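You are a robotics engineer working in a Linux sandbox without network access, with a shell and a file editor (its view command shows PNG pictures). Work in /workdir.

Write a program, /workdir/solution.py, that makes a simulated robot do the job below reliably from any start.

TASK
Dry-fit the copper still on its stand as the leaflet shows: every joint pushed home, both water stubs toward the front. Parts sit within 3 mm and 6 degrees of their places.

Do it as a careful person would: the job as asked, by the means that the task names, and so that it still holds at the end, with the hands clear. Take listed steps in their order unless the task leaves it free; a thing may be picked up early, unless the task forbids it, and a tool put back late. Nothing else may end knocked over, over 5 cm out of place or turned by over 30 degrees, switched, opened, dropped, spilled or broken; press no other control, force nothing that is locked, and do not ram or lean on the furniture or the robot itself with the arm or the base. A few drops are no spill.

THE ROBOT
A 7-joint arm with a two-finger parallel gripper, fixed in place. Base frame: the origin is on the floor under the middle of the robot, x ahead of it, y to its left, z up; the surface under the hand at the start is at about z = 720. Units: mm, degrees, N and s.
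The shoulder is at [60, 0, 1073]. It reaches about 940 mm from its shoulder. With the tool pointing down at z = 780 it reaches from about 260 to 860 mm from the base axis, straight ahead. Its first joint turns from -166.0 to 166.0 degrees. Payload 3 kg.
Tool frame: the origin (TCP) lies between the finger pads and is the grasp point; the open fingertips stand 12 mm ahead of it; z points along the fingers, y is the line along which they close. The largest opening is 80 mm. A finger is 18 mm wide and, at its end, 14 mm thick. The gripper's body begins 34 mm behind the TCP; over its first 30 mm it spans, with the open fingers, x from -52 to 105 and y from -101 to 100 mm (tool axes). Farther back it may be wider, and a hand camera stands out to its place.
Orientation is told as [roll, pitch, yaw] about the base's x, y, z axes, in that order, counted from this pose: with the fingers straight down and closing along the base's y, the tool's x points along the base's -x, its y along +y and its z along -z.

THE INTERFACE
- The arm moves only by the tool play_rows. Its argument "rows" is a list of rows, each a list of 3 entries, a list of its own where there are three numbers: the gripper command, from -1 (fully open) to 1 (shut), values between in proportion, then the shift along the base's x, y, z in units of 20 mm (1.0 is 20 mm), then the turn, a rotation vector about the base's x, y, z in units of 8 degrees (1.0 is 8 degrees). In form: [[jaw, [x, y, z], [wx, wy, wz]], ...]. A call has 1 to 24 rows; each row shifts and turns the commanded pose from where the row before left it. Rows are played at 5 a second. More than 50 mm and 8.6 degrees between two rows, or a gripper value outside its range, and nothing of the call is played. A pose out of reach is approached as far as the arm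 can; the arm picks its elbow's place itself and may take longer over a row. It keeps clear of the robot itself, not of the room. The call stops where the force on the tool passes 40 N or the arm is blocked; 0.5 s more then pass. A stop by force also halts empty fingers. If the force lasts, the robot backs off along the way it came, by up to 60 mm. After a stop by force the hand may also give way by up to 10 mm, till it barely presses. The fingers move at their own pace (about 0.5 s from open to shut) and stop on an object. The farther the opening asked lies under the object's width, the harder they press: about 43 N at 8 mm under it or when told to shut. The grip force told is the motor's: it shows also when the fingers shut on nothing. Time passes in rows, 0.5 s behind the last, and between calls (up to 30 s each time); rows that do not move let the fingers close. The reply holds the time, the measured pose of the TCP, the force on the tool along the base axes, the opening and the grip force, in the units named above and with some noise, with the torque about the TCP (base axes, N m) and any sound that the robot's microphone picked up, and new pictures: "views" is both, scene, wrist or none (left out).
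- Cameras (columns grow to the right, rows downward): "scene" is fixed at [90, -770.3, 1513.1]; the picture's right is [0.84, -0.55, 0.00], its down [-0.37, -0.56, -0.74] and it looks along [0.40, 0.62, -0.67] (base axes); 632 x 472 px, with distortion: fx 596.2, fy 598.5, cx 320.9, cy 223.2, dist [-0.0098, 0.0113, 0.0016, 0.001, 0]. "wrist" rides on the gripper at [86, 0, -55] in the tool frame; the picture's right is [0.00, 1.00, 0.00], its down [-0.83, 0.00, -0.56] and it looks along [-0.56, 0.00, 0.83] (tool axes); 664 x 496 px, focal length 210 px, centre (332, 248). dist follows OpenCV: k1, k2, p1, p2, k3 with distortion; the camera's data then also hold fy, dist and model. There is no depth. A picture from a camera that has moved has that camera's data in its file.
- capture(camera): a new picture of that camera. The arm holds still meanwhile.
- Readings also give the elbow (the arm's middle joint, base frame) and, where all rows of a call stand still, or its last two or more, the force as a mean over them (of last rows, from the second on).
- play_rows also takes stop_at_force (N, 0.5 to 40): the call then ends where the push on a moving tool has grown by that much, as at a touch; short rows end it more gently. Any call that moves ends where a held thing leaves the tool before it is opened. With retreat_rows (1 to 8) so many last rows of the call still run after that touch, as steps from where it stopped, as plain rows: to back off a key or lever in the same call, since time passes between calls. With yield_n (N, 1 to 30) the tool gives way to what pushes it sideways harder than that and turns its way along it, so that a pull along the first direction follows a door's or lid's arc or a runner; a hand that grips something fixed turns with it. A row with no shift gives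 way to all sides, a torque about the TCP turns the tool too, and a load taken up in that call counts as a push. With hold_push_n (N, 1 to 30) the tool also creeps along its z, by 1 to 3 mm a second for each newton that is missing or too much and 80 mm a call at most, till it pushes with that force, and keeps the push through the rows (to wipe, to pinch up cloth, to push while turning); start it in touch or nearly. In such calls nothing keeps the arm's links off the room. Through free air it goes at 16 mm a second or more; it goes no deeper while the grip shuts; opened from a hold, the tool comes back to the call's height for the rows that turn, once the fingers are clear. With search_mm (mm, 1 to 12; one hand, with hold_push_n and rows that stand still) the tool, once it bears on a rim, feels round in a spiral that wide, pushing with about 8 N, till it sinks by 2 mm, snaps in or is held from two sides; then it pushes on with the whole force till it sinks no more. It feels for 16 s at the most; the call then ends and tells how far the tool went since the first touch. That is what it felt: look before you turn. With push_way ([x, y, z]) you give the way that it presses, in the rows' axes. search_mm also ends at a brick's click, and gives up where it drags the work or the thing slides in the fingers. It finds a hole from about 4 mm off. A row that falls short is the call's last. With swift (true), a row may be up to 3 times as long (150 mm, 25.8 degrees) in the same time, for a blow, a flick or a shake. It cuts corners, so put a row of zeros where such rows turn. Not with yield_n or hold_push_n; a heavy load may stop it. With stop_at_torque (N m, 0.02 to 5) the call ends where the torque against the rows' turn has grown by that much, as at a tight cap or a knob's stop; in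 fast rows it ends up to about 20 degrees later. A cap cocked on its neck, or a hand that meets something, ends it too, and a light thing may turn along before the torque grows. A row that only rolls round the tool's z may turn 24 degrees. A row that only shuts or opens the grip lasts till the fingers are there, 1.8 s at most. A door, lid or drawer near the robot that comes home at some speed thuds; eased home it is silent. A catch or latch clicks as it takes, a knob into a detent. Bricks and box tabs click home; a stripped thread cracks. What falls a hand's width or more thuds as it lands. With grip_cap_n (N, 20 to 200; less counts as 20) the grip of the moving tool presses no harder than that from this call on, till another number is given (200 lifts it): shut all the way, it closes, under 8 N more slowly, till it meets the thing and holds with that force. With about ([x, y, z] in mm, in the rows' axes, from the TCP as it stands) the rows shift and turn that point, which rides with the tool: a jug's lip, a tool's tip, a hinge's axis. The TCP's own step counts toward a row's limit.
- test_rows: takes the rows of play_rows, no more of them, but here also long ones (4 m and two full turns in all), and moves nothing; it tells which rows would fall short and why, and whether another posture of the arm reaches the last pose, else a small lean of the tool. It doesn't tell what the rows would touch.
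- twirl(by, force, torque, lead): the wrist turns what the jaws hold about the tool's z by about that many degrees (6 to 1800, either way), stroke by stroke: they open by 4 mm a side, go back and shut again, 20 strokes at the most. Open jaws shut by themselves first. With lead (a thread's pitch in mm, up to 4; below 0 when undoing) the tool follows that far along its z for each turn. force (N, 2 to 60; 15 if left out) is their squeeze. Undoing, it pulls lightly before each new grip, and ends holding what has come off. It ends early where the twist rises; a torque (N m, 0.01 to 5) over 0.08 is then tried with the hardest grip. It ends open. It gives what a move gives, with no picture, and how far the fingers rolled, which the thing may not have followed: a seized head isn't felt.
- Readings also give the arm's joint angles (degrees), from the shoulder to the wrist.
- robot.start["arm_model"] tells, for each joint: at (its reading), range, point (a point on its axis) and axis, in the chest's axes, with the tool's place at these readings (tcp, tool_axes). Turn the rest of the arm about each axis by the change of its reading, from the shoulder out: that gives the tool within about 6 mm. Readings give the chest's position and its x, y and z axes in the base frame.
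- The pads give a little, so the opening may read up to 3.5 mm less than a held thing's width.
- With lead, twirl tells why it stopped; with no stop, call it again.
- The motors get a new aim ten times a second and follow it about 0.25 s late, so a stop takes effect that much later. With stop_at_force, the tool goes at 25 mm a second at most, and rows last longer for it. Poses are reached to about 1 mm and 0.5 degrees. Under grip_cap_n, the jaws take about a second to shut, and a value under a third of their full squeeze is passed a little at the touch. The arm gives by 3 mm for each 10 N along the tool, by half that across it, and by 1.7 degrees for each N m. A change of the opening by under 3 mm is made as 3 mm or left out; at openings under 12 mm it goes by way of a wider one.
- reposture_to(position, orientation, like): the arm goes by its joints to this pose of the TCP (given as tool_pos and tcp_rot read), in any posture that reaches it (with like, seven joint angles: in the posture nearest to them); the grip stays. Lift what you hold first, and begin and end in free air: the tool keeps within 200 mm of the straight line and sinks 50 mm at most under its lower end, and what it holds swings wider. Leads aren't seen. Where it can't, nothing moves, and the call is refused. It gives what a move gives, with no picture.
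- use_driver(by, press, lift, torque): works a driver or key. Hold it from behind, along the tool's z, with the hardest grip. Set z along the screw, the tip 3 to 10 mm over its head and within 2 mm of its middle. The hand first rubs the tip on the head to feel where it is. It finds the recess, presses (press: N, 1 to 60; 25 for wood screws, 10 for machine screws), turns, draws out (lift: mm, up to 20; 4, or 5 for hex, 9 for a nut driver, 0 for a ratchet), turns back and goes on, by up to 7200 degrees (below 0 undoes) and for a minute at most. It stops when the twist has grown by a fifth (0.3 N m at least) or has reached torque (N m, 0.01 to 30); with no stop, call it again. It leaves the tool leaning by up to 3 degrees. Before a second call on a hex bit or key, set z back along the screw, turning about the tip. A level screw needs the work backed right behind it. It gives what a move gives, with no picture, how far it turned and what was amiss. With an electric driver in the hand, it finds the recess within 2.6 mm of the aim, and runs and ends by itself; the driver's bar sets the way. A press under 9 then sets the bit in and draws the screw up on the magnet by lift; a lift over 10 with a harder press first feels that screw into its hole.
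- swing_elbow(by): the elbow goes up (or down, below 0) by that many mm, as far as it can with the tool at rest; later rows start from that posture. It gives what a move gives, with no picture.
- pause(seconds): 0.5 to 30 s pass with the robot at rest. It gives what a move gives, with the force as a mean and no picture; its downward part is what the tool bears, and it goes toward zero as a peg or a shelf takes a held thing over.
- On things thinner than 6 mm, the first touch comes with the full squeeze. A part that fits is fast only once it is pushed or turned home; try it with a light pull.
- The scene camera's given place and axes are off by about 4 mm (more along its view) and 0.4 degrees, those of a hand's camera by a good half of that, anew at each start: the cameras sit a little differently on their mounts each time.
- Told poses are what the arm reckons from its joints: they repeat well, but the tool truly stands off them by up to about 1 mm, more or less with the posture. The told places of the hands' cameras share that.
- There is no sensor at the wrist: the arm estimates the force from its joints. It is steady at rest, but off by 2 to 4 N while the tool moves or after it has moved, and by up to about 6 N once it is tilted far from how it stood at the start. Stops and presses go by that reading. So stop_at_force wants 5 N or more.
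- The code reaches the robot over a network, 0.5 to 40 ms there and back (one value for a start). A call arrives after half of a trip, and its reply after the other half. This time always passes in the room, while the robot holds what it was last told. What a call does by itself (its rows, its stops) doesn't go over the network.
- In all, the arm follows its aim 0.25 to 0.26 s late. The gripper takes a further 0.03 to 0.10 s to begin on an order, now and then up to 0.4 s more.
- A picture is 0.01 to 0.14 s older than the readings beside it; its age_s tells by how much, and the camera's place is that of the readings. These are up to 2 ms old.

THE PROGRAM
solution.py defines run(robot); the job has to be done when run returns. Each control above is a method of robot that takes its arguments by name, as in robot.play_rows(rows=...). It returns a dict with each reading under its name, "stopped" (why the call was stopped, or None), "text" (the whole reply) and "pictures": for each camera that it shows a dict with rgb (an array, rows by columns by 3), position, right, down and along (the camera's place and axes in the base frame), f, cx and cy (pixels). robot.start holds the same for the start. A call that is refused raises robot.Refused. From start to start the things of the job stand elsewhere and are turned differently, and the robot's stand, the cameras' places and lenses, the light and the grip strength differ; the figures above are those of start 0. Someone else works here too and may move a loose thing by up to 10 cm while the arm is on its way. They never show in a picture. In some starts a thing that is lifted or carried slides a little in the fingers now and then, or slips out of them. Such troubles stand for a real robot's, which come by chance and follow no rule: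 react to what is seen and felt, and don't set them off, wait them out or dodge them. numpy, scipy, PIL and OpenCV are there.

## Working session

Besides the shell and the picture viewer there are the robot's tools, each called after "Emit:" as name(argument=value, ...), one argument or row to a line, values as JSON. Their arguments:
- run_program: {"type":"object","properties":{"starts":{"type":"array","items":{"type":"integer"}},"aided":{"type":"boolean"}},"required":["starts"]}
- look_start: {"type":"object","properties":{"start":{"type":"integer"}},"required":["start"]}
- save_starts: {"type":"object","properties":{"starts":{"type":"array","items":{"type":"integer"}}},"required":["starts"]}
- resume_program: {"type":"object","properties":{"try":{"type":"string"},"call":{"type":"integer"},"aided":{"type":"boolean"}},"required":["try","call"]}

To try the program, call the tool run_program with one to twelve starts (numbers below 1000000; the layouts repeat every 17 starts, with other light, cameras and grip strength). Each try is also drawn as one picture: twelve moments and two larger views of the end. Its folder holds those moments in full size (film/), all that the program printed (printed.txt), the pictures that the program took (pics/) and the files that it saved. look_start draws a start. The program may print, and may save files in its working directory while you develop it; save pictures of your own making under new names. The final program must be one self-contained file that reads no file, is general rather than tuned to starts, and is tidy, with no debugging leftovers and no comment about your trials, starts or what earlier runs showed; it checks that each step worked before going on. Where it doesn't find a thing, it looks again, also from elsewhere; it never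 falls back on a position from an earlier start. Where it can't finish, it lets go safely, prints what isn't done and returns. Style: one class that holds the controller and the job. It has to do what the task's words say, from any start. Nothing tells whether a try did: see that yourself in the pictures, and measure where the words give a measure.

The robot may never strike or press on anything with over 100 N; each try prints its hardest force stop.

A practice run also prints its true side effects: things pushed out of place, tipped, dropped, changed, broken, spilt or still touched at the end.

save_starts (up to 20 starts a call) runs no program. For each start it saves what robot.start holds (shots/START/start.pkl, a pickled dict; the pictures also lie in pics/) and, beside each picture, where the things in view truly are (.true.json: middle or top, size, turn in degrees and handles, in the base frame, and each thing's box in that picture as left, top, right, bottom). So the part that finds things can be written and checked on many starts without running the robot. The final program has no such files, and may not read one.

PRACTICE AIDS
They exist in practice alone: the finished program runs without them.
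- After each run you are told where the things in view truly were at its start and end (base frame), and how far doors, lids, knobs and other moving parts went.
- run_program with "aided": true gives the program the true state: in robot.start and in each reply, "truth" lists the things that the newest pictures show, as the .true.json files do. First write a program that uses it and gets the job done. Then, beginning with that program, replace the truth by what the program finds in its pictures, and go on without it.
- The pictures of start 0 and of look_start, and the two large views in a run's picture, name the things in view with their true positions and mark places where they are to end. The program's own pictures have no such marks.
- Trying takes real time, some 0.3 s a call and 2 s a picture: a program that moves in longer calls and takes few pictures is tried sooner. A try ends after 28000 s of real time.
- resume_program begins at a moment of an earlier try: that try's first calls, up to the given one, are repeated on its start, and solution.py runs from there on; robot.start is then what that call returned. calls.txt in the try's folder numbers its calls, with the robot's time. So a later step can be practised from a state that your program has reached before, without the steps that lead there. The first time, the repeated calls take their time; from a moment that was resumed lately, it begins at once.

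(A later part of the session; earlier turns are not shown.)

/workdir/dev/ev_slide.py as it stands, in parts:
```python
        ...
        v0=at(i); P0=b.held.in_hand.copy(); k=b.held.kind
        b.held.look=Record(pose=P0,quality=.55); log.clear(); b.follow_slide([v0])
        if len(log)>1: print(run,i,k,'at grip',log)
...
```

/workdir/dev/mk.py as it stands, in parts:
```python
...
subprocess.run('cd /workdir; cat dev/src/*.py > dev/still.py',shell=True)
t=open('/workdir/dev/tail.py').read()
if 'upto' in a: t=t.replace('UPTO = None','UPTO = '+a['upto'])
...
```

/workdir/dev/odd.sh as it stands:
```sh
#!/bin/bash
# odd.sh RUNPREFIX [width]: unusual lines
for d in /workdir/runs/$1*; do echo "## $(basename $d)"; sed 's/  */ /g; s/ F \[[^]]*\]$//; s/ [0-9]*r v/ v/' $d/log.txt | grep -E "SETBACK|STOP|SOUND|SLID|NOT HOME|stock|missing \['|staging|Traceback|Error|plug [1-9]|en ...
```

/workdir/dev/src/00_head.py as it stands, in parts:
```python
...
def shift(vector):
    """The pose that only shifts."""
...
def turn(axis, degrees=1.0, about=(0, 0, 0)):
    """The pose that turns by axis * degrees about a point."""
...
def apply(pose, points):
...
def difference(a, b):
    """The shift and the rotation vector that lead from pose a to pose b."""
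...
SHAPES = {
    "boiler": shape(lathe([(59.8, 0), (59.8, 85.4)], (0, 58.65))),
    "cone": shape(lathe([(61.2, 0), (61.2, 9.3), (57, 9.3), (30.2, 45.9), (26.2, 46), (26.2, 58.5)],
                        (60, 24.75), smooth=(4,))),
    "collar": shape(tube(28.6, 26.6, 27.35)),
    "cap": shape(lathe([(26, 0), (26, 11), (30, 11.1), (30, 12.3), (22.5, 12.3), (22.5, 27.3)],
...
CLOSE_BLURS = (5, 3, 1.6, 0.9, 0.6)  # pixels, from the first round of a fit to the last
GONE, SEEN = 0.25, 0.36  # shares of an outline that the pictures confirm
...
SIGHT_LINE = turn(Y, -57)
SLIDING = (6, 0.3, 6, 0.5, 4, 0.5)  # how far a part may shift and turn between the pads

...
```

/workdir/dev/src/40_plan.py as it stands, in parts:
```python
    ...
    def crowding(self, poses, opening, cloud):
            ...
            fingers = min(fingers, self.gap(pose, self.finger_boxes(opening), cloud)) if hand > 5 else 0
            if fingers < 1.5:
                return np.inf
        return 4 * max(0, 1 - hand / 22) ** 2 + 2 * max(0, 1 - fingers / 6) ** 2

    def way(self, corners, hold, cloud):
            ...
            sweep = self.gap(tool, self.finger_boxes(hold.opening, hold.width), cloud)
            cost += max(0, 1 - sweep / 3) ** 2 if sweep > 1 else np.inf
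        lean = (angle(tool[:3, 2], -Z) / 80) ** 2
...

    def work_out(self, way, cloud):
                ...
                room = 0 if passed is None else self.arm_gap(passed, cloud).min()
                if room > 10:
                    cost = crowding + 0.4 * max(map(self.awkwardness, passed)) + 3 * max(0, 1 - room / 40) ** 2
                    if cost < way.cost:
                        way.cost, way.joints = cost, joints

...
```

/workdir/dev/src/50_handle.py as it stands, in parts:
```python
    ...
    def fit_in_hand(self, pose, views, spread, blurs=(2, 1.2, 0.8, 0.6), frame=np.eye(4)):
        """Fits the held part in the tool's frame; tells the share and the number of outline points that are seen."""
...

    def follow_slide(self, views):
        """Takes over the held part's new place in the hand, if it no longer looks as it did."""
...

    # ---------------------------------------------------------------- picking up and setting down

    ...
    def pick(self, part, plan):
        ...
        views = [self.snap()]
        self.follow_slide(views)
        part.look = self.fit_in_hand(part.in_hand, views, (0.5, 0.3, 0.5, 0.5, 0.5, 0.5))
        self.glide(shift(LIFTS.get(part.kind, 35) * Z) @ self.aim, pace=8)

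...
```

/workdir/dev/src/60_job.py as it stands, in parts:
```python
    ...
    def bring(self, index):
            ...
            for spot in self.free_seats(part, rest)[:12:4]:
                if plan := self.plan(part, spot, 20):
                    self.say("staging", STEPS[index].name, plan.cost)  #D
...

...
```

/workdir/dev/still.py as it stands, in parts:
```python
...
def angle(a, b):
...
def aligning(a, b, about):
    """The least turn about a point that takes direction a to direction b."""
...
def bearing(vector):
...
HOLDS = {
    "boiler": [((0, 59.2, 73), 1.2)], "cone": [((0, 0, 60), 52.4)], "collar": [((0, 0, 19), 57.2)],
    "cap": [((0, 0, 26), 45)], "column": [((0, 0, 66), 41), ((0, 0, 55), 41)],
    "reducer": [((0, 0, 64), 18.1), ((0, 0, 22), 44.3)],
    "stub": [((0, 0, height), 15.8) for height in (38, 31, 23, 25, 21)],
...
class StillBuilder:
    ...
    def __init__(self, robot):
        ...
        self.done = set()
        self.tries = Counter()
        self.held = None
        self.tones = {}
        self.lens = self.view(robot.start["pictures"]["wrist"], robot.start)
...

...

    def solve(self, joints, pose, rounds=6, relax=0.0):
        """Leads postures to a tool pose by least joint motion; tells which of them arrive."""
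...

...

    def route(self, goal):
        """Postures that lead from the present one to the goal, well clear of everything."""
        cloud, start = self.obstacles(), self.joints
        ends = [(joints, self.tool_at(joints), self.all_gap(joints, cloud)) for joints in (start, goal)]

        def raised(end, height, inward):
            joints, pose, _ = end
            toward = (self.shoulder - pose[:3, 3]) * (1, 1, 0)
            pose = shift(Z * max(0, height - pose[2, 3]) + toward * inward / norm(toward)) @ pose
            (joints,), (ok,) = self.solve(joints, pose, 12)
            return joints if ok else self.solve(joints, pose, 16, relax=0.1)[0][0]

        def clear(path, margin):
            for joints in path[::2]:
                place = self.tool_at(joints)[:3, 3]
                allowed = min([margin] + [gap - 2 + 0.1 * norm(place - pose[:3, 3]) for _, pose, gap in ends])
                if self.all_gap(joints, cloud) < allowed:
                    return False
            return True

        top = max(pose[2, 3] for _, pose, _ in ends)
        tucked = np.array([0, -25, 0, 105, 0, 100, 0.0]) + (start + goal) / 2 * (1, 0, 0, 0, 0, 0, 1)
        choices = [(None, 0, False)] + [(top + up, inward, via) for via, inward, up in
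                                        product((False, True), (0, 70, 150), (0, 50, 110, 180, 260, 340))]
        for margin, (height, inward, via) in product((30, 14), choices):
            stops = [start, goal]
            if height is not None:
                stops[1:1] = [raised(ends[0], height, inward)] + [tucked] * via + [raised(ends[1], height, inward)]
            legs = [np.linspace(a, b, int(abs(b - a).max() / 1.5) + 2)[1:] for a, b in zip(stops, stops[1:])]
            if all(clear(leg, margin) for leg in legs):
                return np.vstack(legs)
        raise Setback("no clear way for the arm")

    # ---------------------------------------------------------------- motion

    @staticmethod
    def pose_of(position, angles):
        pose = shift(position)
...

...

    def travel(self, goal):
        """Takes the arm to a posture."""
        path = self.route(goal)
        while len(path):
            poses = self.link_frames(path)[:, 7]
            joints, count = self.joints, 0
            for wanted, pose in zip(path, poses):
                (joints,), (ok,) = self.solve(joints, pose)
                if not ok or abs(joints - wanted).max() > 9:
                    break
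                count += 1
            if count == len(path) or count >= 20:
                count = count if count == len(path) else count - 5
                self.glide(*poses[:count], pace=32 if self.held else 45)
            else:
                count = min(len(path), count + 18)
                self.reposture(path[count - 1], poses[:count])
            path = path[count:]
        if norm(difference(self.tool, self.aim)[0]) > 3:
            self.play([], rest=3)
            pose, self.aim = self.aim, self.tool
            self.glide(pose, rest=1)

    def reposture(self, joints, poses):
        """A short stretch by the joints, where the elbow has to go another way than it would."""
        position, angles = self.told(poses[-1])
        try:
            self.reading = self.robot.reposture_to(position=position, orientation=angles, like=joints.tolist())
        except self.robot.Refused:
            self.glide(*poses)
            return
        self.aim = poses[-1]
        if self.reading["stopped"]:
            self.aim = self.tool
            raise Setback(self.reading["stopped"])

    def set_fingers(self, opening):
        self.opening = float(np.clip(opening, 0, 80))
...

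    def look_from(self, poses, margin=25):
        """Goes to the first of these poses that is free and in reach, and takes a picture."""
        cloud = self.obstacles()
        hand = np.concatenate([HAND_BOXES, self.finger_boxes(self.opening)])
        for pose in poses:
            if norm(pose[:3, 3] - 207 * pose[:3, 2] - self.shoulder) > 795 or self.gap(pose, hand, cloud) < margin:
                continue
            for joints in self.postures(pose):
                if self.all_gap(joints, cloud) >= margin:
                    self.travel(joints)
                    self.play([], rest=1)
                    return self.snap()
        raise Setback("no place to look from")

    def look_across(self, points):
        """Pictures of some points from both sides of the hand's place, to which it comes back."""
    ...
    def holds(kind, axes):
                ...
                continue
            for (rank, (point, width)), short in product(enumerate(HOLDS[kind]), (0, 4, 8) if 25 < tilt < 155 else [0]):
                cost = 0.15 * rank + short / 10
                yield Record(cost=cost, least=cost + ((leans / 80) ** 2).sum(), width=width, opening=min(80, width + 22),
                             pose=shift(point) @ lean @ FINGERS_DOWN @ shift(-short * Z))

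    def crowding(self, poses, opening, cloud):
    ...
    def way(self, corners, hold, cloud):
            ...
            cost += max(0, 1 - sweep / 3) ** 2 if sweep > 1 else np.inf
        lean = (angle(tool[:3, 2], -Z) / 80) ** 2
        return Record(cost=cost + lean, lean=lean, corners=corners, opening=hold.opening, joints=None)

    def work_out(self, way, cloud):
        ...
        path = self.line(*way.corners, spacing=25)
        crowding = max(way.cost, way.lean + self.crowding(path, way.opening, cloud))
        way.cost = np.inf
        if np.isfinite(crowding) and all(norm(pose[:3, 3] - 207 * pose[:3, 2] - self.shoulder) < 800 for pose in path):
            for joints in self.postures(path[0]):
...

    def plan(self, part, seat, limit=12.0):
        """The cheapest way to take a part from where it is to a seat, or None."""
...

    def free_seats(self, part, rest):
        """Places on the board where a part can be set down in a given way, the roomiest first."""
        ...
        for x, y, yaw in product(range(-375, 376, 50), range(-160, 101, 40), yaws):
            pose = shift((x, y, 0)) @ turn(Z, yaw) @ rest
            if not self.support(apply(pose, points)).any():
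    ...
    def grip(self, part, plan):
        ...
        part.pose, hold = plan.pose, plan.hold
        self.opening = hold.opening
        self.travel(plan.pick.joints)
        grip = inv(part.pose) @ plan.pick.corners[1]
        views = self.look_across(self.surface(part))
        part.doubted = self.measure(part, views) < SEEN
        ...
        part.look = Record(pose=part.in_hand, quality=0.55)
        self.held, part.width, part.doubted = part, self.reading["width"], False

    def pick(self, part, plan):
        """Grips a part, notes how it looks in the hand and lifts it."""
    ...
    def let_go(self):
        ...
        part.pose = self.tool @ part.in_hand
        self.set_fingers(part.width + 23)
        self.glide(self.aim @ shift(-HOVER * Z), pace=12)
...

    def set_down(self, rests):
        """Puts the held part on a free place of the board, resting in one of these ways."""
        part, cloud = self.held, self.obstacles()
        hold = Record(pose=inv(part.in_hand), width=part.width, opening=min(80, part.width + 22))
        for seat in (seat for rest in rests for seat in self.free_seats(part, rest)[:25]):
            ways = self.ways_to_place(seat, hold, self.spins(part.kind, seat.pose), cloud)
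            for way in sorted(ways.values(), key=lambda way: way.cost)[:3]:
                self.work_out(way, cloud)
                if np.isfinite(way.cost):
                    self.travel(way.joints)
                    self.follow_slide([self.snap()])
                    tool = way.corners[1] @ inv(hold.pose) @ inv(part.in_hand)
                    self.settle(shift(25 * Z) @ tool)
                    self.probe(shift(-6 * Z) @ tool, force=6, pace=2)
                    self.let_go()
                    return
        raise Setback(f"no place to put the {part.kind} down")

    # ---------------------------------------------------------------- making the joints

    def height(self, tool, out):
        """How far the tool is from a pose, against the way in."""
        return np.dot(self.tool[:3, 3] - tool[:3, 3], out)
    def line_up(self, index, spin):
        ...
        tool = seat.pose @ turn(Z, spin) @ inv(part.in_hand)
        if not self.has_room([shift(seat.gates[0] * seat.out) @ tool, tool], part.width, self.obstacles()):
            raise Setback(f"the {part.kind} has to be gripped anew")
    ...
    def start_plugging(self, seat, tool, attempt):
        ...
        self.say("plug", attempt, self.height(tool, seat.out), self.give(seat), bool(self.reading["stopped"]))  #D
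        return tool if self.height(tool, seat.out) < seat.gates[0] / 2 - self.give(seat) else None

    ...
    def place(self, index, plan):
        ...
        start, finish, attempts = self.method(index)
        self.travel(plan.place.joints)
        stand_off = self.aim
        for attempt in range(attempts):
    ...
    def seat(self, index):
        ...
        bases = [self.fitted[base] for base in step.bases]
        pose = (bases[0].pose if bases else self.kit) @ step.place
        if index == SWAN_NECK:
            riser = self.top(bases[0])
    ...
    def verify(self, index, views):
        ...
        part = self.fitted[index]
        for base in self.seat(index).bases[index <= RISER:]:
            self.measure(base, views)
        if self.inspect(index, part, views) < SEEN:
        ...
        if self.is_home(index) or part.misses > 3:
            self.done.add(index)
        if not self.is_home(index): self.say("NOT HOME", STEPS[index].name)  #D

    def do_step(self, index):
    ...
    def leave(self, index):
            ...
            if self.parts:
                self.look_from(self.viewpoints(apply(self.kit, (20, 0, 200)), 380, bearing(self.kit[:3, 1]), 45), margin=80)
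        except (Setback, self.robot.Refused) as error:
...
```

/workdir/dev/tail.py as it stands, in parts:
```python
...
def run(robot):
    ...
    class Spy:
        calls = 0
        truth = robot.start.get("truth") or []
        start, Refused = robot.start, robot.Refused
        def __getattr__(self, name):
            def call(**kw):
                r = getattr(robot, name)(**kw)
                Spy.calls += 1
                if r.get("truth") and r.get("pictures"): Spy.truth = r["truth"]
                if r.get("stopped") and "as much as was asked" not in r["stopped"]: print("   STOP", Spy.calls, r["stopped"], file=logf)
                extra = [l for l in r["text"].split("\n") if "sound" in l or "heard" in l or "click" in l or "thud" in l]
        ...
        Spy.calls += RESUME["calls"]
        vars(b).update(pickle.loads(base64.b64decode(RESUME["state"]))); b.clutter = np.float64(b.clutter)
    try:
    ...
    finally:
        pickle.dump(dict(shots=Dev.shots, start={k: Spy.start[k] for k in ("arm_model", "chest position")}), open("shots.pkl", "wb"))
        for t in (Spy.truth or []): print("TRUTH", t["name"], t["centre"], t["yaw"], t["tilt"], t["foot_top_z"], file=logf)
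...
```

```bash
cd /workdir; python3 - <<'E'
p='dev/src/50_handle.py'; s=open(p).read()
a=s.index('    def follow_slide('); b=s.index('    # ---------------------------------------------------------------- picking up')
s=s[:a]+'''    def follow_slide(self, views, least=1.0):
        """Takes over the held part's new place in the hand, if it has clearly slid by more than `least` mm."""
        part, look, down = self.held, self.held.look, -self.tool[2, :3] * (1, 0, 1)
        kept = self.fit_in_hand(look.pose, views, (0.1,) * 6)
        self.say("held", part.kind, look.quality, kept.quality)  #D
        if kept.quality > 0.8 * look.quality:
            return
        fits = []
        for spread, slides in ((SLIDING, [shift(far * down) for far in (0, 5, 11, -5)]),
                               (SWINGING, [turn(Y, degrees) for degrees in (0, -9, 9)])):
            fits += [self.fit_in_hand(slide @ look.pose, views, spread, blurs)
                     for slide, blurs in product(slides, (CLOSE_BLURS[2:], (8, *CLOSE_BLURS)))]
            best = max(fits, key=lambda fit: fit.count * (1 - norm(difference(look.pose, fit.pose)) / 100))
            if best.quality > 0.88 * look.quality:
                break
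        slide, points = best.pose @ inv(look.pose), apply(look.pose, SHAPES[part.kind].points)
        visible = (apply(slide, points) - points) @ SIGHT_LINE[:3, :3] * (1, 1, 0.4)
        if best.count > 1.2 * kept.count and best.quality > SEEN and norm(visible, axis=1).max() > least:
            part.in_hand, part.look = slide @ part.in_hand, best
            self.say("SLID", best.quality, *difference(np.eye(4), slide))  #D

'''+s[b:]
s=s.replace('''        self.follow_slide(views)
        part.look =''','''        self.follow_slide(views, least=2)
        part.look =''')
open(p,'w').write(s)
p='dev/src/00_head.py'; s=open(p).read()
s=s.replace('''SLIDING = (6, 0.3, 6, 0.5, 4, 0.5)  # how far a part may shift and turn between the pads''','''SLIDING, SWINGING = (6, 0.2, 6, 0.05, 0.05, 0.05), (6, 0.3, 6, 0.5, 4, 0.5)  # how a part may move between the pads''')
open(p,'w').write(s)
E
python3 dev/mk.py; sed -i 's/b.follow_slide(\[v0\])/b.follow_slide([v0],2)/' dev/ev_slide.py
(python3 dev/ev_slide.py 018_start102 018_start104 018_start105 > /tmp/o1 2>&1 & python3 dev/ev_slide.py 018_start109 018_start114 018_start117 >/tmp/o2 2>&1; wait); cat /tmp/o1 /tmp/o2 | sed 's/np.float64//g; s/\([0-9]\.[0-9][0-9]\)[0-9]*/\1/g; s/ q[0-9.]*|/|/g' | grep -vE "^(boiler|cone|collar|cap)" | cut -c1-220
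```

```text
018_start105 97 stub FALSE [('held', 'stub', (0.65), (0.49)), ('SLID', (0.64), array([ 2.63, -0.01, -1.3 ]), array([ 0.  , -0.01,  0.  ]))]
column 0: 0.2/0.3 z0.4| g2: 0.8/0.8 z0.9| g4: 0.2/0.6 z0.4| g8: 0.2/0.6 z0.4| r3: 0.2/0.6 z0.4| t5: 0.3/0.7 z0.4|
reducer 0: 0.1/0.1 z0.1| g2: 0.2/0.7 z0.9| g4: 0.1/0.2 z0.2| g8: 0.1/0.2 z0.2| r3: 0.1/0.2 z0.2| t5: 0.1/0.1 z0.3|
stub 0: 0.2/1.2 z2.7| g2: 0.7/1.2 z2.7| g4: 0.7/1.2 z2.7| g8: 0.7/1.2 z2.7| r3: 0.7/1.2 z2.7| t5: 0.7/1.2 z2.4|
pipe 0: 0.1/0.1 z0.1| g2: 0.2/0.2 z0.6| g4: 0.2/0.2 z0.6| g8: 0.2/0.5 z0.2| r3: 0.2/0.6 z0.3| t5: 0.2/5.5 z0.5|
jacket 0: 0.2/0.3 z0.4| g2: 0.4/0.4 z1.8| g4: 0.3/0.4 z0.5| g8: 0.3/0.4 z0.5| r3: 0.3/0.4 z0.5| t5: 0.7/0.7 z0.6|
tee 0: 0.2/0.9 z0.1| g2: 0.5/0.9 z2.0| g4: 0.2/1.0 z3.9| g8: 0.3/1.0 z0.9| r3: 0.2/1.0 z2.6| t5: 3.7/5.9 z2.3|
swan neck 0: 0.1/0.3 z0.1| g2: 1.0/1.2 z2.2| g4: 0.2/0.4 z3.9| g8: 0.4/0.4 z1.2| r3: 0.2/0.4 z2.9| t5: 0.7/0.8 z1.3|
018_start114 99 stub FALSE [('held', 'stub', (0.71), (0.53)), ('SLID', (0.70), array([ 2.06, -0.07, -1.14]), array([0.  , 0.91, 0.19]))]
018_start117 96 tee FALSE [('held', 'tee', (0.67), (0.49)), ('SLID', (0.62), array([-0.1 ,  0.01,  0.01]), array([ 1.03, -1.42, -0.03]))]
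018_start117 125 tee at grip [('held', 'tee', 0.55, (0.24)), ('SLID', (0.52), array([4.08, 0.56, 1.12]), array([-0.03, -0.01,  0.04]))]
column 0: 0.1/0.1 z0.2| g2: 0.8/0.8 z0.7| g4: 0.1/0.5 z0.7| g8: 0.1/0.5 z0.7| r3: 0.1/1.5 z2.0| t5: 0.3/0.4 z0.7|
reducer 0: 0.1/0.2 z0.1| g2: 0.2/0.7 z0.9| g4: 0.1/0.2 z0.2| g8: 0.1/0.2 z0.2| r3: 0.2/2.5 z1.6| t5: 0.1/0.2 z0.3|
stub 0: 0.2/1.3 z1.7| g2: 0.7/1.3 z1.7| g4: 0.8/1.3 z1.8| g8: 0.8/1.3 z1.8| r3: 0.7/1.3 z1.7| t5: 1.3/6.8 z2.6|
pipe 0: 0.1/0.1 z0.2| g2: 0.6/0.9 z0.8| g4: 0.5/0.5 z0.4| g8: 0.4/0.5 z0.5| r3: 0.4/0.9 z0.8| t5: 0.5/0.9 z0.8|
jacket 0: 0.2/0.4 z0.1| g2: 0.4/0.6 z2.0| g4: 0.3/0.4 z4.3| g8: 0.3/0.4 z8.2| r3: 0.4/0.4 z3.0| t5: 0.8/1.1 z1.7|
tee 0: 0.1/1.1 z0.4| g2: 0.4/1.1 z2.0| g4: 0.2/1.1 z0.6| g8: 0.2/1.1 z0.6| r3: 0.2/1.1 z0.5| t5: 4.4/7.4 z2.0|
swan neck 0: 0.1/0.1 z0.1| g2: 0.1/0.2 z2.1| g4: 0.2/0.3 z4.1| g8: 1.1/2.1 z2.6| r3: 1.1/2.1 z2.5| t5: 2.3/2.9 z6.6|
```

```bash
cd /workdir; cat > /tmp/t2.py <<'E'
import sys; sys.path.insert(0,'/workdir/dev')
from util import *
ims=[]
for run in sorted(glob.glob('/workdir/runs/018*')):
    run=run.split('/')[-1]
    b,at,S=shots(run); held=[pickle.loads(s['state'])['held'] for s in S]
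    for i in range(1,len(S)-2):
        if not(held[i] and not held[i-1] and held[i+1] and held[i+2]) or held[i].kind!='stub': continue
        v=at(i); P0=b.held.in_hand.copy()
        if abs((v.tool@P0)[2,2])>.5: continue
        o=[]
        for j in (i,i+1,i+2):
            v=at(j); e=-err('stub',v.tool@P0,S[j]['truth'])-(0,0,.7)
            f=b.fit_in_hand(P0,[v],SLIDING)
            o.append(f"{np.round(v.tool[:3,:3].T@e,1)[::2]} fit{np.round(difference(P0,f.pose)[0],1)[::2]}")
            if run[-3:] in('105','114') and len(ims)<6 and i<100: ims.append(draw(b,Record(**vars(v)|dict(tool=np.eye(4),held=[])),[(SHAPES['stub'],P0)],N=450,pad=20))
        print(run[-3:],i,np.round(P0[:3,2],1),*o)
sheet(ims,3)
E
python3 /tmp/t2.py
```

```text
102 103 [ 1.   0.  -0.3] [0.6 0.2] fit[-1.2 -0. ] [ 0.4 -0.7] fit[ 1.5 -1.2] [0.4 0.1] fit[-0.3 -0.5]
102 124 [ 1. -0.  0.] [0.3 0.1] fit[-0.4 -0.3] [-0.3 -0.5] fit[ 0.7 -0.7] [ 0.3 -0.5] fit[-0.  -0.2]
104 103 [1. 0. 0.] [-0.8 -0.6] fit[-0.7  0.1] [-0.1 -0. ] fit[ 1.1 -1.2] [-0.3 -0.5] fit[-0.1 -0.2]
104 124 [ 1. -0. -0.] [ 0.2 -1.4] fit[-0.4 -0.4] [ 0.4 -0.4] fit[ 0.7 -0.5] [ 0.  -0.4] fit[ 0.6 -0.6]
105 97 [ 1.   0.  -0.3] [ 0.3 -0.7] fit[ 0.  -1.3] [ 0.1 -0.7] fit[ 1.6 -1.7] [ 0.1 -0.3] fit[ 2.4 -2.2]
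105 118 [ 1. -0. -0.] [ 0.1 -0.3] fit[-0.2 -0.5] [0.4 0. ] fit[ 0.9 -1.1] [ 0.2 -0.2] fit[ 0.5 -0.7]
108 90 [ 1.  -0.  -0.3] [0.5 0.1] fit[-0.7 -0.7] [0.1 0.1] fit[ 1.4 -1.4] [ 0.3 -0.3] fit[ 2.  -1.9]
109 106 [ 1. -0. -0.] [-0.3 -0.5] fit[-0.  -0.8] [ 0.  -0.4] fit[ 2.2 -2.7] [0.2 0. ] fit[ 0.9 -1.4]
109 127 [1. 0. 0.] [-0.4 -0.2] fit[-0.3 -0.2] [-0.1 -0.2] fit[ 0.  -0.2] [0.3 0.1] fit[ 0.1 -0.2]
114 78 [-0.9  0.  -0.4] [ 0.1 -0.3] fit[-0.2  0.1] [-0.3  0.2] fit[-0.1  0. ] [ 0.  -0.2] fit[-0.1  0. ]
114 99 [ 1. -0.  0.] [ 0.  -0.1] fit[-0.1 -0.7] [ 0.3 -0.7] fit[ 1.  -1.2] [-0.2 -0.7] fit[ 1.  -1.3]
117 111 [ 1.   0.  -0.2] [ 0.  -0.5] fit[-0.5 -0.6] [-0.2 -0.7] fit[ 0.3 -0.8] [-0.2 -0.5] fit[-0.4 -0.8]
117 132 [1. 0. 0.] [ 0.1 -0.5] fit[-0.8 -0.5] [ 0.1 -1.5] fit[ 0.4 -1.1] [-0.2 -0.9] fit[ 0.  -0.8]
```

View /tmp/a.png

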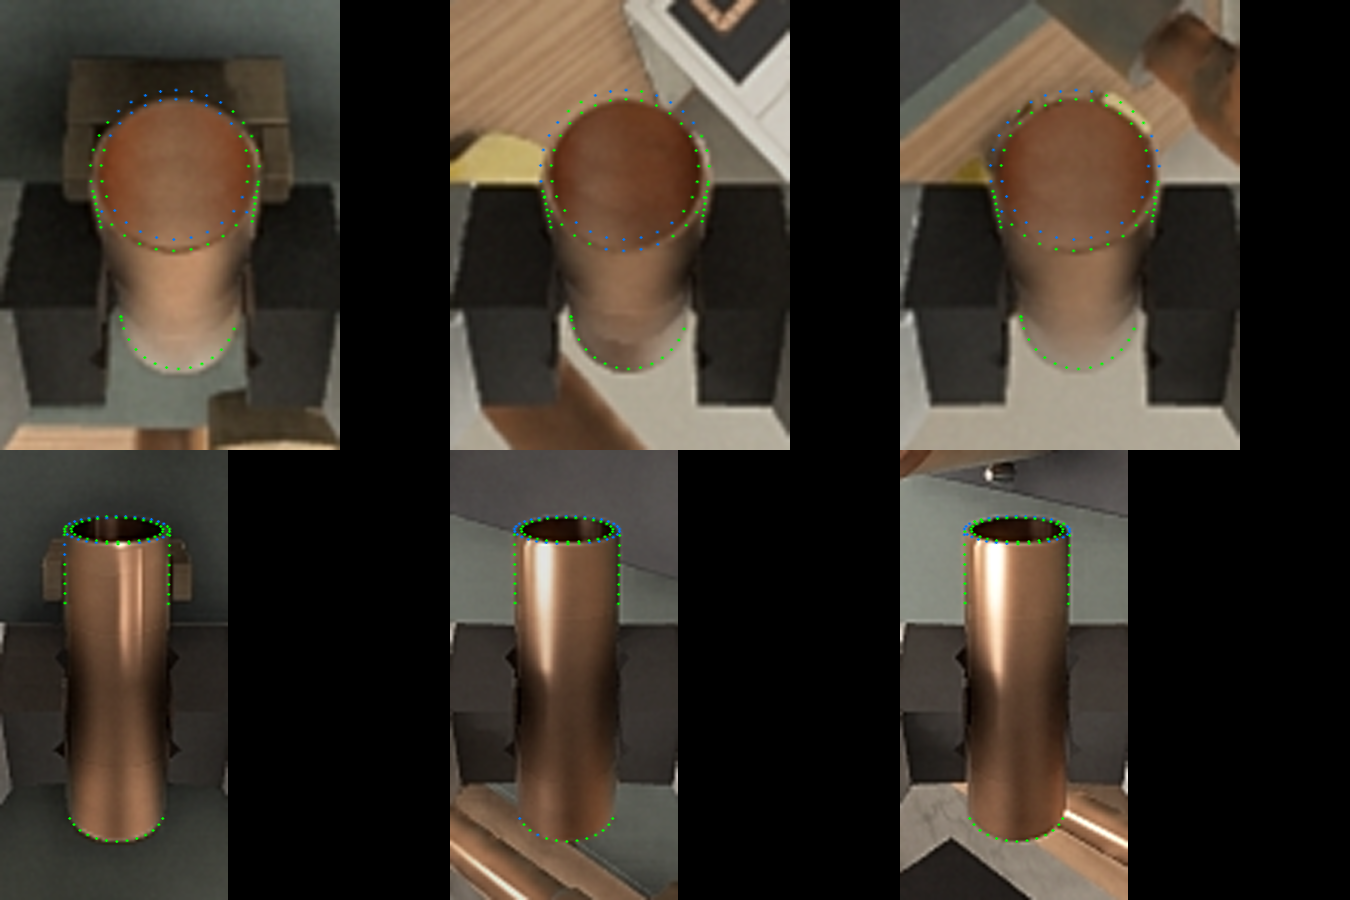

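```bash
cd /workdir; for d in runs/018* runs/01[4-7]*; do echo -n "${d#runs/}: "; grep -hE "\] (plug|pushed|inspect (lower|upper) water)" $d/log.txt | sed 's/  */ /g; s/^\[[^]]*\] //; s/ F \[[^]]*\]$//; s/inspect .* water stub \[[^]]*\]/insp/; s/\] \[[^]]*\] | est.*/]/; s/ True/T/; s/ False/F/' | head -9 | tr '\n' ';'; echo; done | cut -c1-330
```

```text
018_start102: plug 0 -1.22 2.87F;pushed -1.77F;insp [-0.57 0.06 0.19];plug 0 -2.94 8.79T;plug 1 -3.66 8.78T;pushed -3.35T;insp [-1.16 0.2 0.51];insp [ 0.42 -0.6 -0.01];insp [ 0.4 -0.11 0.61];
018_start103: 
018_start104: plug 0 -0.90 2.82F;pushed -1.25T;insp [ 0.05 -0.19 0.11];plug 0 -6.96 8.76F;pushed -5.39T;insp [-0.33 -0.55 0.43];insp [ 0.82 -0.28 0.51];insp [-0.06 0.33 0.6 ];
018_start105: plug 0 -0.49 2.89F;pushed -0.86T;insp [-0.6 0.28 0.18];plug 0 -5.02 8.78T;pushed -5.08T;insp [-0.76 -0.46 0.34];insp [-0.36 -0.32 -0.21];insp [ 0.04 -0.54 0.36];
018_start108: 
018_start109: plug 0 -0.59 2.85F;pushed -1.02T;insp [ 1.08 -2.13 1.25];plug 0 -6.18 8.79F;pushed -6.69T;insp [ 0.21 -1.66 1.09];insp [ 0.54 0.48 -0.26];insp [ 0.86 -0.67 1.03];
018_start114: plug 0 -1.26 2.87F;pushed -1.52T;insp [0.54 0.18 0.15];plug 0 -1.88 8.78T;plug 1 -1.48 8.78T;plug 2 -3.77 8.79T;pushed -2.61T;insp [-0.85 0.25 0.79];insp [-0.19 -1.16 0.41];
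018_start117: plug 0 -1.31 2.89F;pushed -2.11F;insp [ 0.11 -0.71 0.77];plug 0 -4.55 8.79T;pushed -4.86T;insp [ 0.38 -1.14 0.51];
014_start0: 
015_start0: plug [0. 0.] -1.92F;plug [0. 0.] -2.28F;
016_start0: 
017_start0: 
```

```bash
cd /workdir; python3 - <<'E'
def sub(p,a,b,cnt=1):
    p='dev/src/'+p; s=open(p).read(); assert a in s,(p,a); open(p,'w').write(s.replace(a,b) if cnt==0 else s.replace(a,b,cnt))
def block(p,a,b,new):
    p='dev/src/'+p; s=open(p).read(); i=s.index(a); j=s.index(b,i); open(p,'w').write(s[:i]+new+s[j:])
sub('50_handle.py','(1, 1, 0.4)','(1, 1, 0.25)')
block('10_arm.py','    def route(','    # ---------------------------------------------------------------- motion','''    def route(self, goal):
        """Postures that lead from the present one to the goal, well clear of everything."""
        cloud, start = self.obstacles(), self.joints
        ends = [Record(joints=joints, pose=self.tool_at(joints), gap=self.all_gap(joints, cloud)) for joints in (start, goal)]
        top = max(end.pose[2, 3] for end in ends)
        tucked = np.array([0, -25, 0, 105, 0, 100, 0.0]) + (start + goal) / 2 * (1, 0, 0, 0, 0, 0, 1)

        def raised(end, up, aside, way):
            way += bearing(self.shoulder - end.pose[:3, 3])
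            pose = shift(Z * (top + up - end.pose[2, 3]) + apply(turn(Z, way), aside * X)) @ end.pose
            (joints,), (ok,) = self.solve(end.joints, pose, 12)
            return joints if ok else self.solve(joints, pose, 16, relax=0.1)[0][0]

        def clear(leg, margin):
            for joints in np.vstack([leg[4::8], leg[::2]]):
                place = self.tool_at(joints)[:3, 3]
                allowed = min([margin] + [end.gap - 2 + 0.1 * norm(place - end.pose[:3, 3]) for end in ends])
                if self.all_gap(joints, cloud) < allowed:
                    return False
            return True

        def detours(margin):
            yield []
            for via, aside, up in product((0, 1), (0, 70, 150), (0, 50, 110, 180, 260, 340)):
                yield [raised(ends[0], up, aside, 0), *[tucked] * via, raised(ends[1], up, aside, 0)]
            for up, *ways in product((0, 110, 260), *[range(0, 360, 72)] * 2) if margin < 20 else ():
                yield [raised(end, up, 120, way) for end, way in zip(ends, ways)]

        for margin in (30, 14, 7):
            for detour in detours(margin):
                stops = [start, *detour, goal]
                legs = [np.linspace(a, b, int(abs(b - a).max() / 1.5) + 2)[1:] for a, b in zip(stops, stops[1:])]
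                if all(clear(leg, margin) for leg in legs[::-1]):
                    return np.vstack(legs)
        raise Setback("no clear way for the arm")

''')
block('10_arm.py','    def travel(','    def reposture(','''    def travel(self, goal):
        """Takes the arm to a posture; plans anew whenever the elbow has gone its own way."""
        for _ in range(5):
            if self.trace(self.route(goal)):
                break
        else:
            raise Setback("the arm does not take the planned posture")
        if norm(difference(self.tool, self.aim)[0]) > 3:
            self.play([], rest=3)
            pose, self.aim = self.aim, self.tool
            self.glide(pose, rest=1)

    def trace(self, path):
        """Leads the arm through postures, stretch by stretch; tells whether it kept to them."""
        while len(path):
            poses = self.link_frames(path)[:, 7]
            joints, count = self.joints, 0
            for wanted, pose in zip(path, poses):
                (joints,), (ok,) = self.solve(joints, pose)
                if not ok or abs(joints - wanted).max() > 9:
                    break
                count += 1
            if count == len(path) or count >= 20:
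                count = count if count == len(path) else count - 5
                self.glide(*poses[:count], pace=32 if self.held else 45)
                how = "glide"  #D
            else:
                count = min(len(path), count + 18)
                self.reposture(path[count - 1], poses[:count])
                how = "reposture"  #D
            if abs(self.joints - path[count - 1]).max() > 15:
                self.say("STRAYED", how, path[count - 1].round(), self.joints.round())  #D
                return False
            path = path[count:]
        return True

''')
block('20_see.py','    def look_from(','    def look_across(','''    def look_from(self, poses, margin=25):
        """Goes to the first of these poses that is free and in easy reach, and takes a picture."""
        cloud, poses = self.obstacles(), list(poses)
        hand = np.concatenate([HAND_BOXES, self.finger_boxes(self.opening)])
        for limit, pose in [*product([2.2], poses[:80]), *product([np.inf], poses)]:
            if self.in_reach(pose) and self.gap(pose, hand, cloud) >= margin:
                for joints in self.postures(pose):
                    if self.awkwardness(joints) < limit and self.all_gap(joints, cloud) >= margin:
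                        self.travel(joints)
                        self.play([], rest=1)
                        return self.snap()
        raise Setback("no place to look from")

''')
sub('10_arm.py','''    def solve(self''','''    def in_reach(self, pose):
        return norm(apply(pose, -FLANGE[:3, 3]) - self.shoulder) < 800

    def solve(self''')
sub('40_plan.py','all(norm(pose[:3, 3] - 207 * pose[:3, 2] - self.shoulder) < 800 for pose in path)','all(map(self.in_reach, path))')
sub('40_plan.py','''            for (rank, (point, width)), short in product(enumerate(HOLDS[kind]), (0, 4, 8) if 25 < tilt < 155 else [0]):
                cost = 0.15 * rank + short / 10
                yield Record(cost=cost, least=cost + ((leans / 80) ** 2).sum(), width=width, opening=min(80, width + 22),
                             pose=shift(point) @ lean @ FINGERS_DOWN @ shift(-short * Z))
''','''            shorts = (0, 4, 8) if 25 < tilt < 155 else [0]
            for (rank, (point, width)), short, (slack, risk) in product(enumerate(HOLDS[kind]), shorts, ((22, 0), (8, 5))):
                cost = 0.15 * rank + short / 10 + risk
                yield Record(cost=cost, least=cost + ((leans / 80) ** 2).sum(), width=width, opening=min(80, width + slack),
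                             pose=shift(point) @ lean @ FINGERS_DOWN @ shift(-short * Z))
''')
sub('40_plan.py','''        lean = (angle(tool[:3, 2], -Z) / 80) ** 2
        return Record(cost=cost + lean, lean=lean, corners=corners, opening=hold.opening, joints=None)''','''        handicap = (angle(tool[:3, 2], -Z) / 80) ** 2 + sum(norm(difference(tool, other)) < 25 for other in self.tried)
        return Record(cost=cost + handicap, handicap=handicap, corners=corners, opening=hold.opening, joints=None)''')
sub('40_plan.py','way.lean + self.crowding','way.handicap + self.crowding')
sub('40_plan.py','def plan(self, part, seat, limit=12.0)','def plan(self, part, seat, limit=14.0)')
sub('00_head.py','''        self.tries = Counter()
''','''        self.tries = Counter()
        self.tried = []
''')
sub('50_handle.py','''        self.opening = hold.opening
        self.travel(plan.pick.joints)
''','''        self.opening = hold.opening
        self.tried.append(plan.pick.corners[1])
        self.travel(plan.pick.joints)
''')
sub('50_handle.py','''        self.travel(plan.place.joints)
''','''        self.tried.append(plan.place.corners[1])
        self.travel(plan.place.joints)
''')
sub('50_handle.py','''        self.held, part.width, part.doubted = part, self.reading["width"], False
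''','''        self.held, part.width, part.doubted = part, self.reading["width"], False
        part.opening, self.tried = hold.opening, self.tried[:-1]
''')
sub('50_handle.py','self.set_fingers(part.width + 23)','self.set_fingers(part.opening)')
block('50_handle.py','    def set_down(','    # ---------------------------------------------------------------- making','''    def set_down(self, rests):
        """Puts the held part on a free place of the board, resting in one of these ways or else as it hangs."""
        part, cloud = self.held, self.obstacles()
        hold = Record(pose=inv(part.in_hand), width=part.width, opening=part.opening)
        hanging = inv(self.kit) @ self.tool @ part.in_hand
        for rest, above in [*product(rests, (0, 6)), *product([hanging], (6, 20, 45))]:
            for seat in self.free_seats(part, shift(-rest[:3, 3]) @ rest, above)[:25]:
                ways = self.ways_to_place(seat, hold, self.spins(part.kind, seat.pose), cloud)
                for way in sorted(ways.values(), key=lambda way: way.cost)[:3]:
                    self.work_out(way, cloud)
                    if np.isfinite(way.cost):
                        self.travel(way.joints)
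                        self.follow_slide([self.snap()])
                        tool = way.corners[1] @ inv(hold.pose) @ inv(part.in_hand)
                        self.settle(shift(25 * Z) @ tool)
                        self.probe(shift(-(6 + above) * Z) @ tool, force=6, pace=2)
                        self.let_go()
                        part.doubted = rest is hanging
                        return
        raise Setback(f"no place to put the {part.kind} down")

''')
sub('40_plan.py','def free_seats(self, part, rest):','def free_seats(self, part, rest, above=0):')
sub('40_plan.py','pose = shift((x, y, 0)) @ turn(Z, yaw) @ rest','pose = shift((x, y, above)) @ turn(Z, yaw) @ rest')
sub('50_handle.py','[shift(seat.gates[0] * seat.out) @ tool, tool], part.width','[shift(far * seat.out) @ tool for far in (seat.gates[0], 2)], part.width')
sub('50_handle.py','< seat.gates[0] / 2 - self.give(seat) else','< (seat.gates[0] - self.give(seat)) / 2 else')
sub('60_job.py','''        pose = (bases[0].pose if bases else self.kit) @ step.place
''','''        base = bases[0].pose if bases else self.kit
        if index in THREADED:
            base = aligning(Z, base[:3, 2], base[:3, 3]) @ shift(base[:3, 3] - self.kit[:3, 3]) @ self.kit
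        pose = base @ step.place
''')
sub('60_job.py','''        for base in self.seat(index).bases[index <= RISER:]:
''','''        for base in self.seat(index).bases if index in THREADED + WATER_STUBS else ():
''')
sub('60_job.py','''            self.done.add(index)
        if not''','''            self.done.add(index)
            self.tried = []
        if not''')
sub('60_job.py',', 45), margin=80)',', 45))')
s=open('dev/tail.py').read()
s=s.replace('''        vars(b).update(pickle.loads(base64.b64decode(RESUME["state"])));''','''        vars(b).update(pickle.loads(base64.b64decode(RESUME["state"])));''')
s=s.replace('''                Spy.calls += 1
                if r.get("truth") and''','''                Spy.calls += 1
                Spy.trace.append((Spy.calls, name, {k: v for k, v in kw.items() if k != "rows"}, {k: r.get(k) for k in ("t", "joint angles", "tool_pos", "tcp_rot", "contact_force", "width", "stopped")}))
                if r.get("truth") and''').replace('''        calls = 0
''','''        calls, trace = 0, []
''').replace('dict(shots=Dev.shots,','dict(shots=Dev.shots, trace=Spy.trace,')
open('dev/tail.py','w').write(s)
E
sed -i 's/SETBACK|STOP/SETBACK|STRAYED|STOP/' dev/odd.sh
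python3 dev/mk.py; python3 dev/undef.py dev/still.py
cat > /tmp/t4.py <<'E'
import sys; sys.path.insert(0,'/workdir/dev')
from util import *
b,at,S=shots('018_start117')
at(136); seat=b.seat(13); part=b.choose(seat); pl=b.plan(part,seat)
t=time.time(); p=b.route(pl.pick.joints); cloud=b.obstacles(); print(len(p),min(b.all_gap(j,cloud) for j in p),time.time()-t)
b,at,S=shots('018_start103')
at(99); seat=b.seat(8); part=b.choose(seat); t=time.time(); pl=b.plan(part,seat); print(pl and (pl.cost,pl.hold,pl.spin),time.time()-t)
for rest in b.rests(seat):
    for spot in b.free_seats(part,rest)[:12:4]:
        t=time.time(); pl=b.plan(part,spot,20); print(pl and (pl.cost,pl.hold.pose[:3,3],pl.spin),time.time()-t)
E
python3 /tmp/t4.py
```

```text
undefined self. set()
undefined set()
unused {'run', '__init__'} set()
149 13.890999447250396 0.7436485290527344
None 27.27781915664673
None 10.56585168838501
None 10.643414735794067
None 9.367735862731934
None 9.873353242874146
None 10.101479768753052
None 8.666724443435669
```

```bash
cd /workdir; cat > /tmp/t4.py <<'E'
import sys; sys.path.insert(0,'/workdir/dev')
from util import *
b,at,S=shots('018_start103')
at(99); seat=b.seat(8); part=b.choose(seat); cloud=b.obstacles(without=[part]); sp=b.spins('tee',part.pose)
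n=0
for hold in b.holds('tee',(part.pose[:3,2],)):
    pk=b.ways_to_pick('tee',part.pose,hold,sp,cloud)
    for w in pk.values(): b.work_out(w,cloud)
    if pk and n<14: n+=1; print(hold.pose[:3,3],hold.pose[:3,2],hold.opening,{k:round(w.cost,1) for k,w in pk.items()})
for hold in b.holds('tee',(part.pose[:3,2],)):
    if abs(hold.pose[2,2])<.01 and hold.cost>5.7 and hold.pose[0,3]<-7:
        for s in sp:
            T=part.pose@turn(Z,s)@hold.pose
            if T[2,2]<-.9: print(hold.pose[:3,3],s,[round(float(b.gap(T,x,cloud)),1) for x in (HAND_BOXES,b.finger_boxes(hold.opening),b.finger_boxes(hold.opening,hold.width))],b.clears_part('tee',turn(Z,s)@hold.pose,hold))
E
python3 /tmp/t4.py 2>&1 | sed 's/np.float64//g' | cut -c1-200
```

```text
[-7.42  0.   53.  ] [0.93 0.   0.37] 25.9 {245: inf}
[ 7.42  0.   53.  ] [-0.93  0.    0.37] 25.9 {65: inf}
[-8.  0. 33.] 230 [24.4, -4.9, -4.9] False
[-8.  0. 33.] 245 [35.0, -3.5, -3.5] False
[-8.  0. 33.] 260 [26.4, -0.5, -0.5] False
[-8.  0.  9.] 230 [18.5, -6.9, -7.0] False
[-8.  0.  9.] 245 [19.3, -5.7, -6.0] True
[-8.  0.  9.] 260 [24.2, -0.8, -2.0] True
[-8.  0.  5.] 230 [14.5, -5.9, -7.8] True
[-8.  0.  5.] 245 [15.5, -6.0, -6.0] True
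[-8.  0.  5.] 260 [22.5, -1.2, -2.0] True
[-8.  0. 52.] 230 [21.5, 1.4, 1.4] True
[-8.  0. 52.] 245 [18.4, -2.1, -2.1] True
[-8.  0. 52.] 260 [17.5, -1.1, -1.1] True
[-8.  0. 56.] 230 [21.0, 1.4, 1.4] True
[-8.  0. 56.] 245 [14.6, -2.0, -2.0] True
[-8.  0. 56.] 260 [13.5, -1.1, -1.1] True
```

```bash
cd /workdir; cat > dev/ed.py <<'E'
def sub(p,a,b,cnt=1):
    p='/workdir/dev/src/'+p; s=open(p).read(); assert a in s,(p,a); open(p,'w').write(s.replace(a,b) if cnt==0 else s.replace(a,b,cnt))
def block(p,a,b,new):
    p='/workdir/dev/src/'+p; s=open(p).read(); i=s.index(a); j=s.index(b,i) if b else len(s); open(p,'w').write(s[:i]+new+s[j:])
E
python3 - <<'E'
import sys; sys.path.insert(0,'/workdir/dev')
from ed import *
sub('40_plan.py','''            if fingers < 1.5:
                return np.inf
        return 4 * max(0, 1 - hand / 22) ** 2 + 2 * max(0, 1 - fingers / 6) ** 2''','''            if fingers < 0.5:
                return np.inf
        return 4 * max(0, 1 - hand / 22) ** 2 + 2 * max(0, 1 - fingers / 6) ** 2 + 4 * (fingers < 1.5)''')
sub('40_plan.py','''if sweep > 1 else np.inf''','''+ 3 * (sweep < 1) if sweep > 0 else np.inf''')
sub('60_job.py','self.plan(part, spot, 20)','self.plan(part, spot, 30)')
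E
python3 dev/mk.py
cat > /tmp/t4.py <<'E'
import sys; sys.path.insert(0,'/workdir/dev')
from util import *
b,at,S=shots('018_start103')
at(99); seat=b.seat(8); part=b.choose(seat); t=time.time(); pl=b.plan(part,seat); print(pl and (pl.cost,pl.hold,pl.spin),time.time()-t)
for rest in b.rests(seat):
    for spot in b.free_seats(part,rest)[:12:8]:
        t=time.time(); pl=b.plan(part,spot,30); print(pl and (pl.cost,pl.hold.pose[:3,3],pl.spin),time.time()-t)
E
python3 /tmp/t4.py
```

```text
None 25.185747623443604
None 10.006714105606079
None 9.099145412445068
None 10.675505876541138
None 9.562082767486572
```

```bash
cd /workdir; cat > /tmp/t4.py <<'E'
import sys; sys.path.insert(0,'/workdir/dev')
from util import *
b,at,S=shots('018_start103')
at(99); seat=b.seat(8); part=b.choose(seat); cloud=b.obstacles(without=[part]); sp=b.spins('tee',part.pose)
n=0
for hold in b.holds('tee',(part.pose[:3,2],)):
    pk=b.ways_to_pick('tee',part.pose,hold,sp,cloud)
    for k,w in pk.items():
        path=b.line(*w.corners,spacing=25); c=w.cost; b.work_out(w,cloud)
        if n<16: n+=1; print(hold.pose[:3,3],hold.pose[:3,2],hold.opening,k,round(c,1),round(w.cost,1),round(b.crowding(path,w.opening,cloud),1),all(map(b.in_reach,path)),[round(b.arm_gap(j,cloud)[0]) for j in b.postures(path[0])])
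E
python3 /tmp/t4.py 2>&1 | sed 's/np.float64//g' | cut -c1-200
```

```text
[-8.  0. 52.] [ 1.  0. -0.] 25.9 230 5.5 inf 5.2 True [-8, 13, -47, -45]
[-8.  0. 56.] [ 1.  0. -0.] 25.9 230 5.5 inf 5.2 True [-6, 14, -47, -49]
[ 8.  0. 52.] [-1.  0. -0.] 25.9 410 6.0 inf 5.6 True [-49, -43, -28, 0]
[ 8.  0. 56.] [-1.  0. -0.] 25.9 410 5.9 inf 5.6 True [-51, -42, -31, 1]
[-7.61  0.   53.53] [0.95 0.   0.31] 39.9 245 9.0 inf 5.4 True [-15, -9, 10]
[-7.61  0.   53.53] [0.95 0.   0.31] 25.9 245 8.9 inf 5.4 True [-15, -9, 10]
[-7.42  0.   53.  ] [0.93 0.   0.37] 39.9 245 5.7 inf 5.3 True [-1, 2, 15]
[-7.42  0.   53.  ] [0.93 0.   0.37] 25.9 245 1.3 inf 1.1 True [-1, 2, 15]
[ 7.42  0.   53.  ] [-0.93  0.    0.37] 39.9 65 8.0 inf inf True [6, 18, 0]
[ 7.42  0.   53.  ] [-0.93  0.    0.37] 25.9 65 3.7 inf inf True [6, 18, 0]
```

```bash
cd /workdir; python3 - <<'E'
import sys; sys.path.insert(0,'/workdir/dev')
from ed import *
sub('40_plan.py','''                if room > 10:
                    cost = crowding + 0.4 * max(map(self.awkwardness, passed)) + 3 * max(0, 1 - room / 40) ** 2
''','''                if room > 3:
                    cost = crowding + 0.4 * max(map(self.awkwardness, passed)) + 3 * max(0, 1 - room / 40) ** 2 + 4 * (room < 10)
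''')
E
python3 dev/mk.py
cat > /tmp/t4.py <<'E'
import sys; sys.path.insert(0,'/workdir/dev')
from util import *
b,at,S=shots('018_start103')
at(99); seat=b.seat(8); part=b.choose(seat); cloud=b.obstacles(without=[part])
hold=[h for h in b.holds('tee',(part.pose[:3,2],)) if norm(h.pose[:3,3]-(-7.42,0,53))<.1 and h.opening<30][0]
T=part.pose@turn(Z,245)@hold.pose; print(apply(inv(b.kit),b.shoulder), b.kit[:3,:3].T@T[:3,:3])
for j in b.postures(T): 
    fr=b.link_frames(j)[:, ARM_BALLS[:, 0].astype(int)]; c=((fr[..., :3, :3] @ ARM_BALLS[:, 1:4, None])[..., 0] + fr[..., :3, 3])[0]
    d=cloud.query(c)[0]-ARM_BALLS[:,4]; print(j.round(),d.min().round(),d.argmin(),apply(inv(b.kit),c[d.argmin()]).round())
for rest in b.rests(seat):
    for spot in b.free_seats(part,rest)[:1]:
        t=time.time(); pl=b.plan(part,spot,30); print(pl and (pl.cost,pl.hold.pose[:3,3],pl.spin),time.time()-t)
E
python3 /tmp/t4.py
```

```text
[  47.1  -558.09  341.28] [[ 0.51  0.83 -0.2 ]
 [ 0.77 -0.55 -0.32]
 [-0.38  0.01 -0.93]]
[  22.   52.   13.   87.   -3.   63. -158.] -24.0 9 [105.  -9. 328.]
[   3.   60.   37.   86.  -27.   67. -145.] -12.0 10 [130.   0. 290.]
[  47.   53.  -18.   86.   24.   66. -173.] -8.0 9 [ 66.  23. 320.]
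None 9.617767095565796
(np.float64(19.037281335579344), array([-8.,  0., 56.]), 45) 10.119647979736328
```

```bash
cd /workdir; cat > /tmp/t5.py <<'E'
import sys; sys.path.insert(0,'/workdir/dev')
from util import *
rows=[]
for run in ('018_start102','018_start105','018_start109'):
    b,at,S=shots(run)
    held=[pickle.loads(s['state'])['held'] for s in S]
    i=next(i for i,h in enumerate(held) if h)
    v=at(i); P=v.tool@b.held.in_hand
    ty=[t['yaw'] for t in S[i-1]['truth'] if 'boiler' in t['name']][0]
    P=P@turn(Z,ty-90-bearing(P[:3,0]))
    print(run,i,ty,bearing(b.kit[:3,0]))
    for j in (i-2,i-1,i,i+1,i+2):
        v=at(j); Q=P if j<=i else v.tool@inv(at(i).tool)@P
        A,H=np.meshgrid(np.radians(np.arange(-180,180,.5)),np.arange(85,0,-.7))
        pts=np.dstack([59.3*np.cos(A),59.3*np.sin(A),H]); px,_,ok=b.project(v,apply(Q,pts))
        im=cv2.remap(np.uint8(np.clip(v.rgb*1.3,0,255)),np.float32(px),None,cv2.INTER_LINEAR)
        rows.append(im)
rows=[np.vstack(rows[k:k+5]) for k in (0,5,10)]
sheet(rows,2)
E
python3 /tmp/t5.py
```

```text
018_start102 15 149.0 -89.98323836278983
018_start105 15 -119.0 -90.04837817750575
018_start109 21 79.0 -45.07905518165546
```

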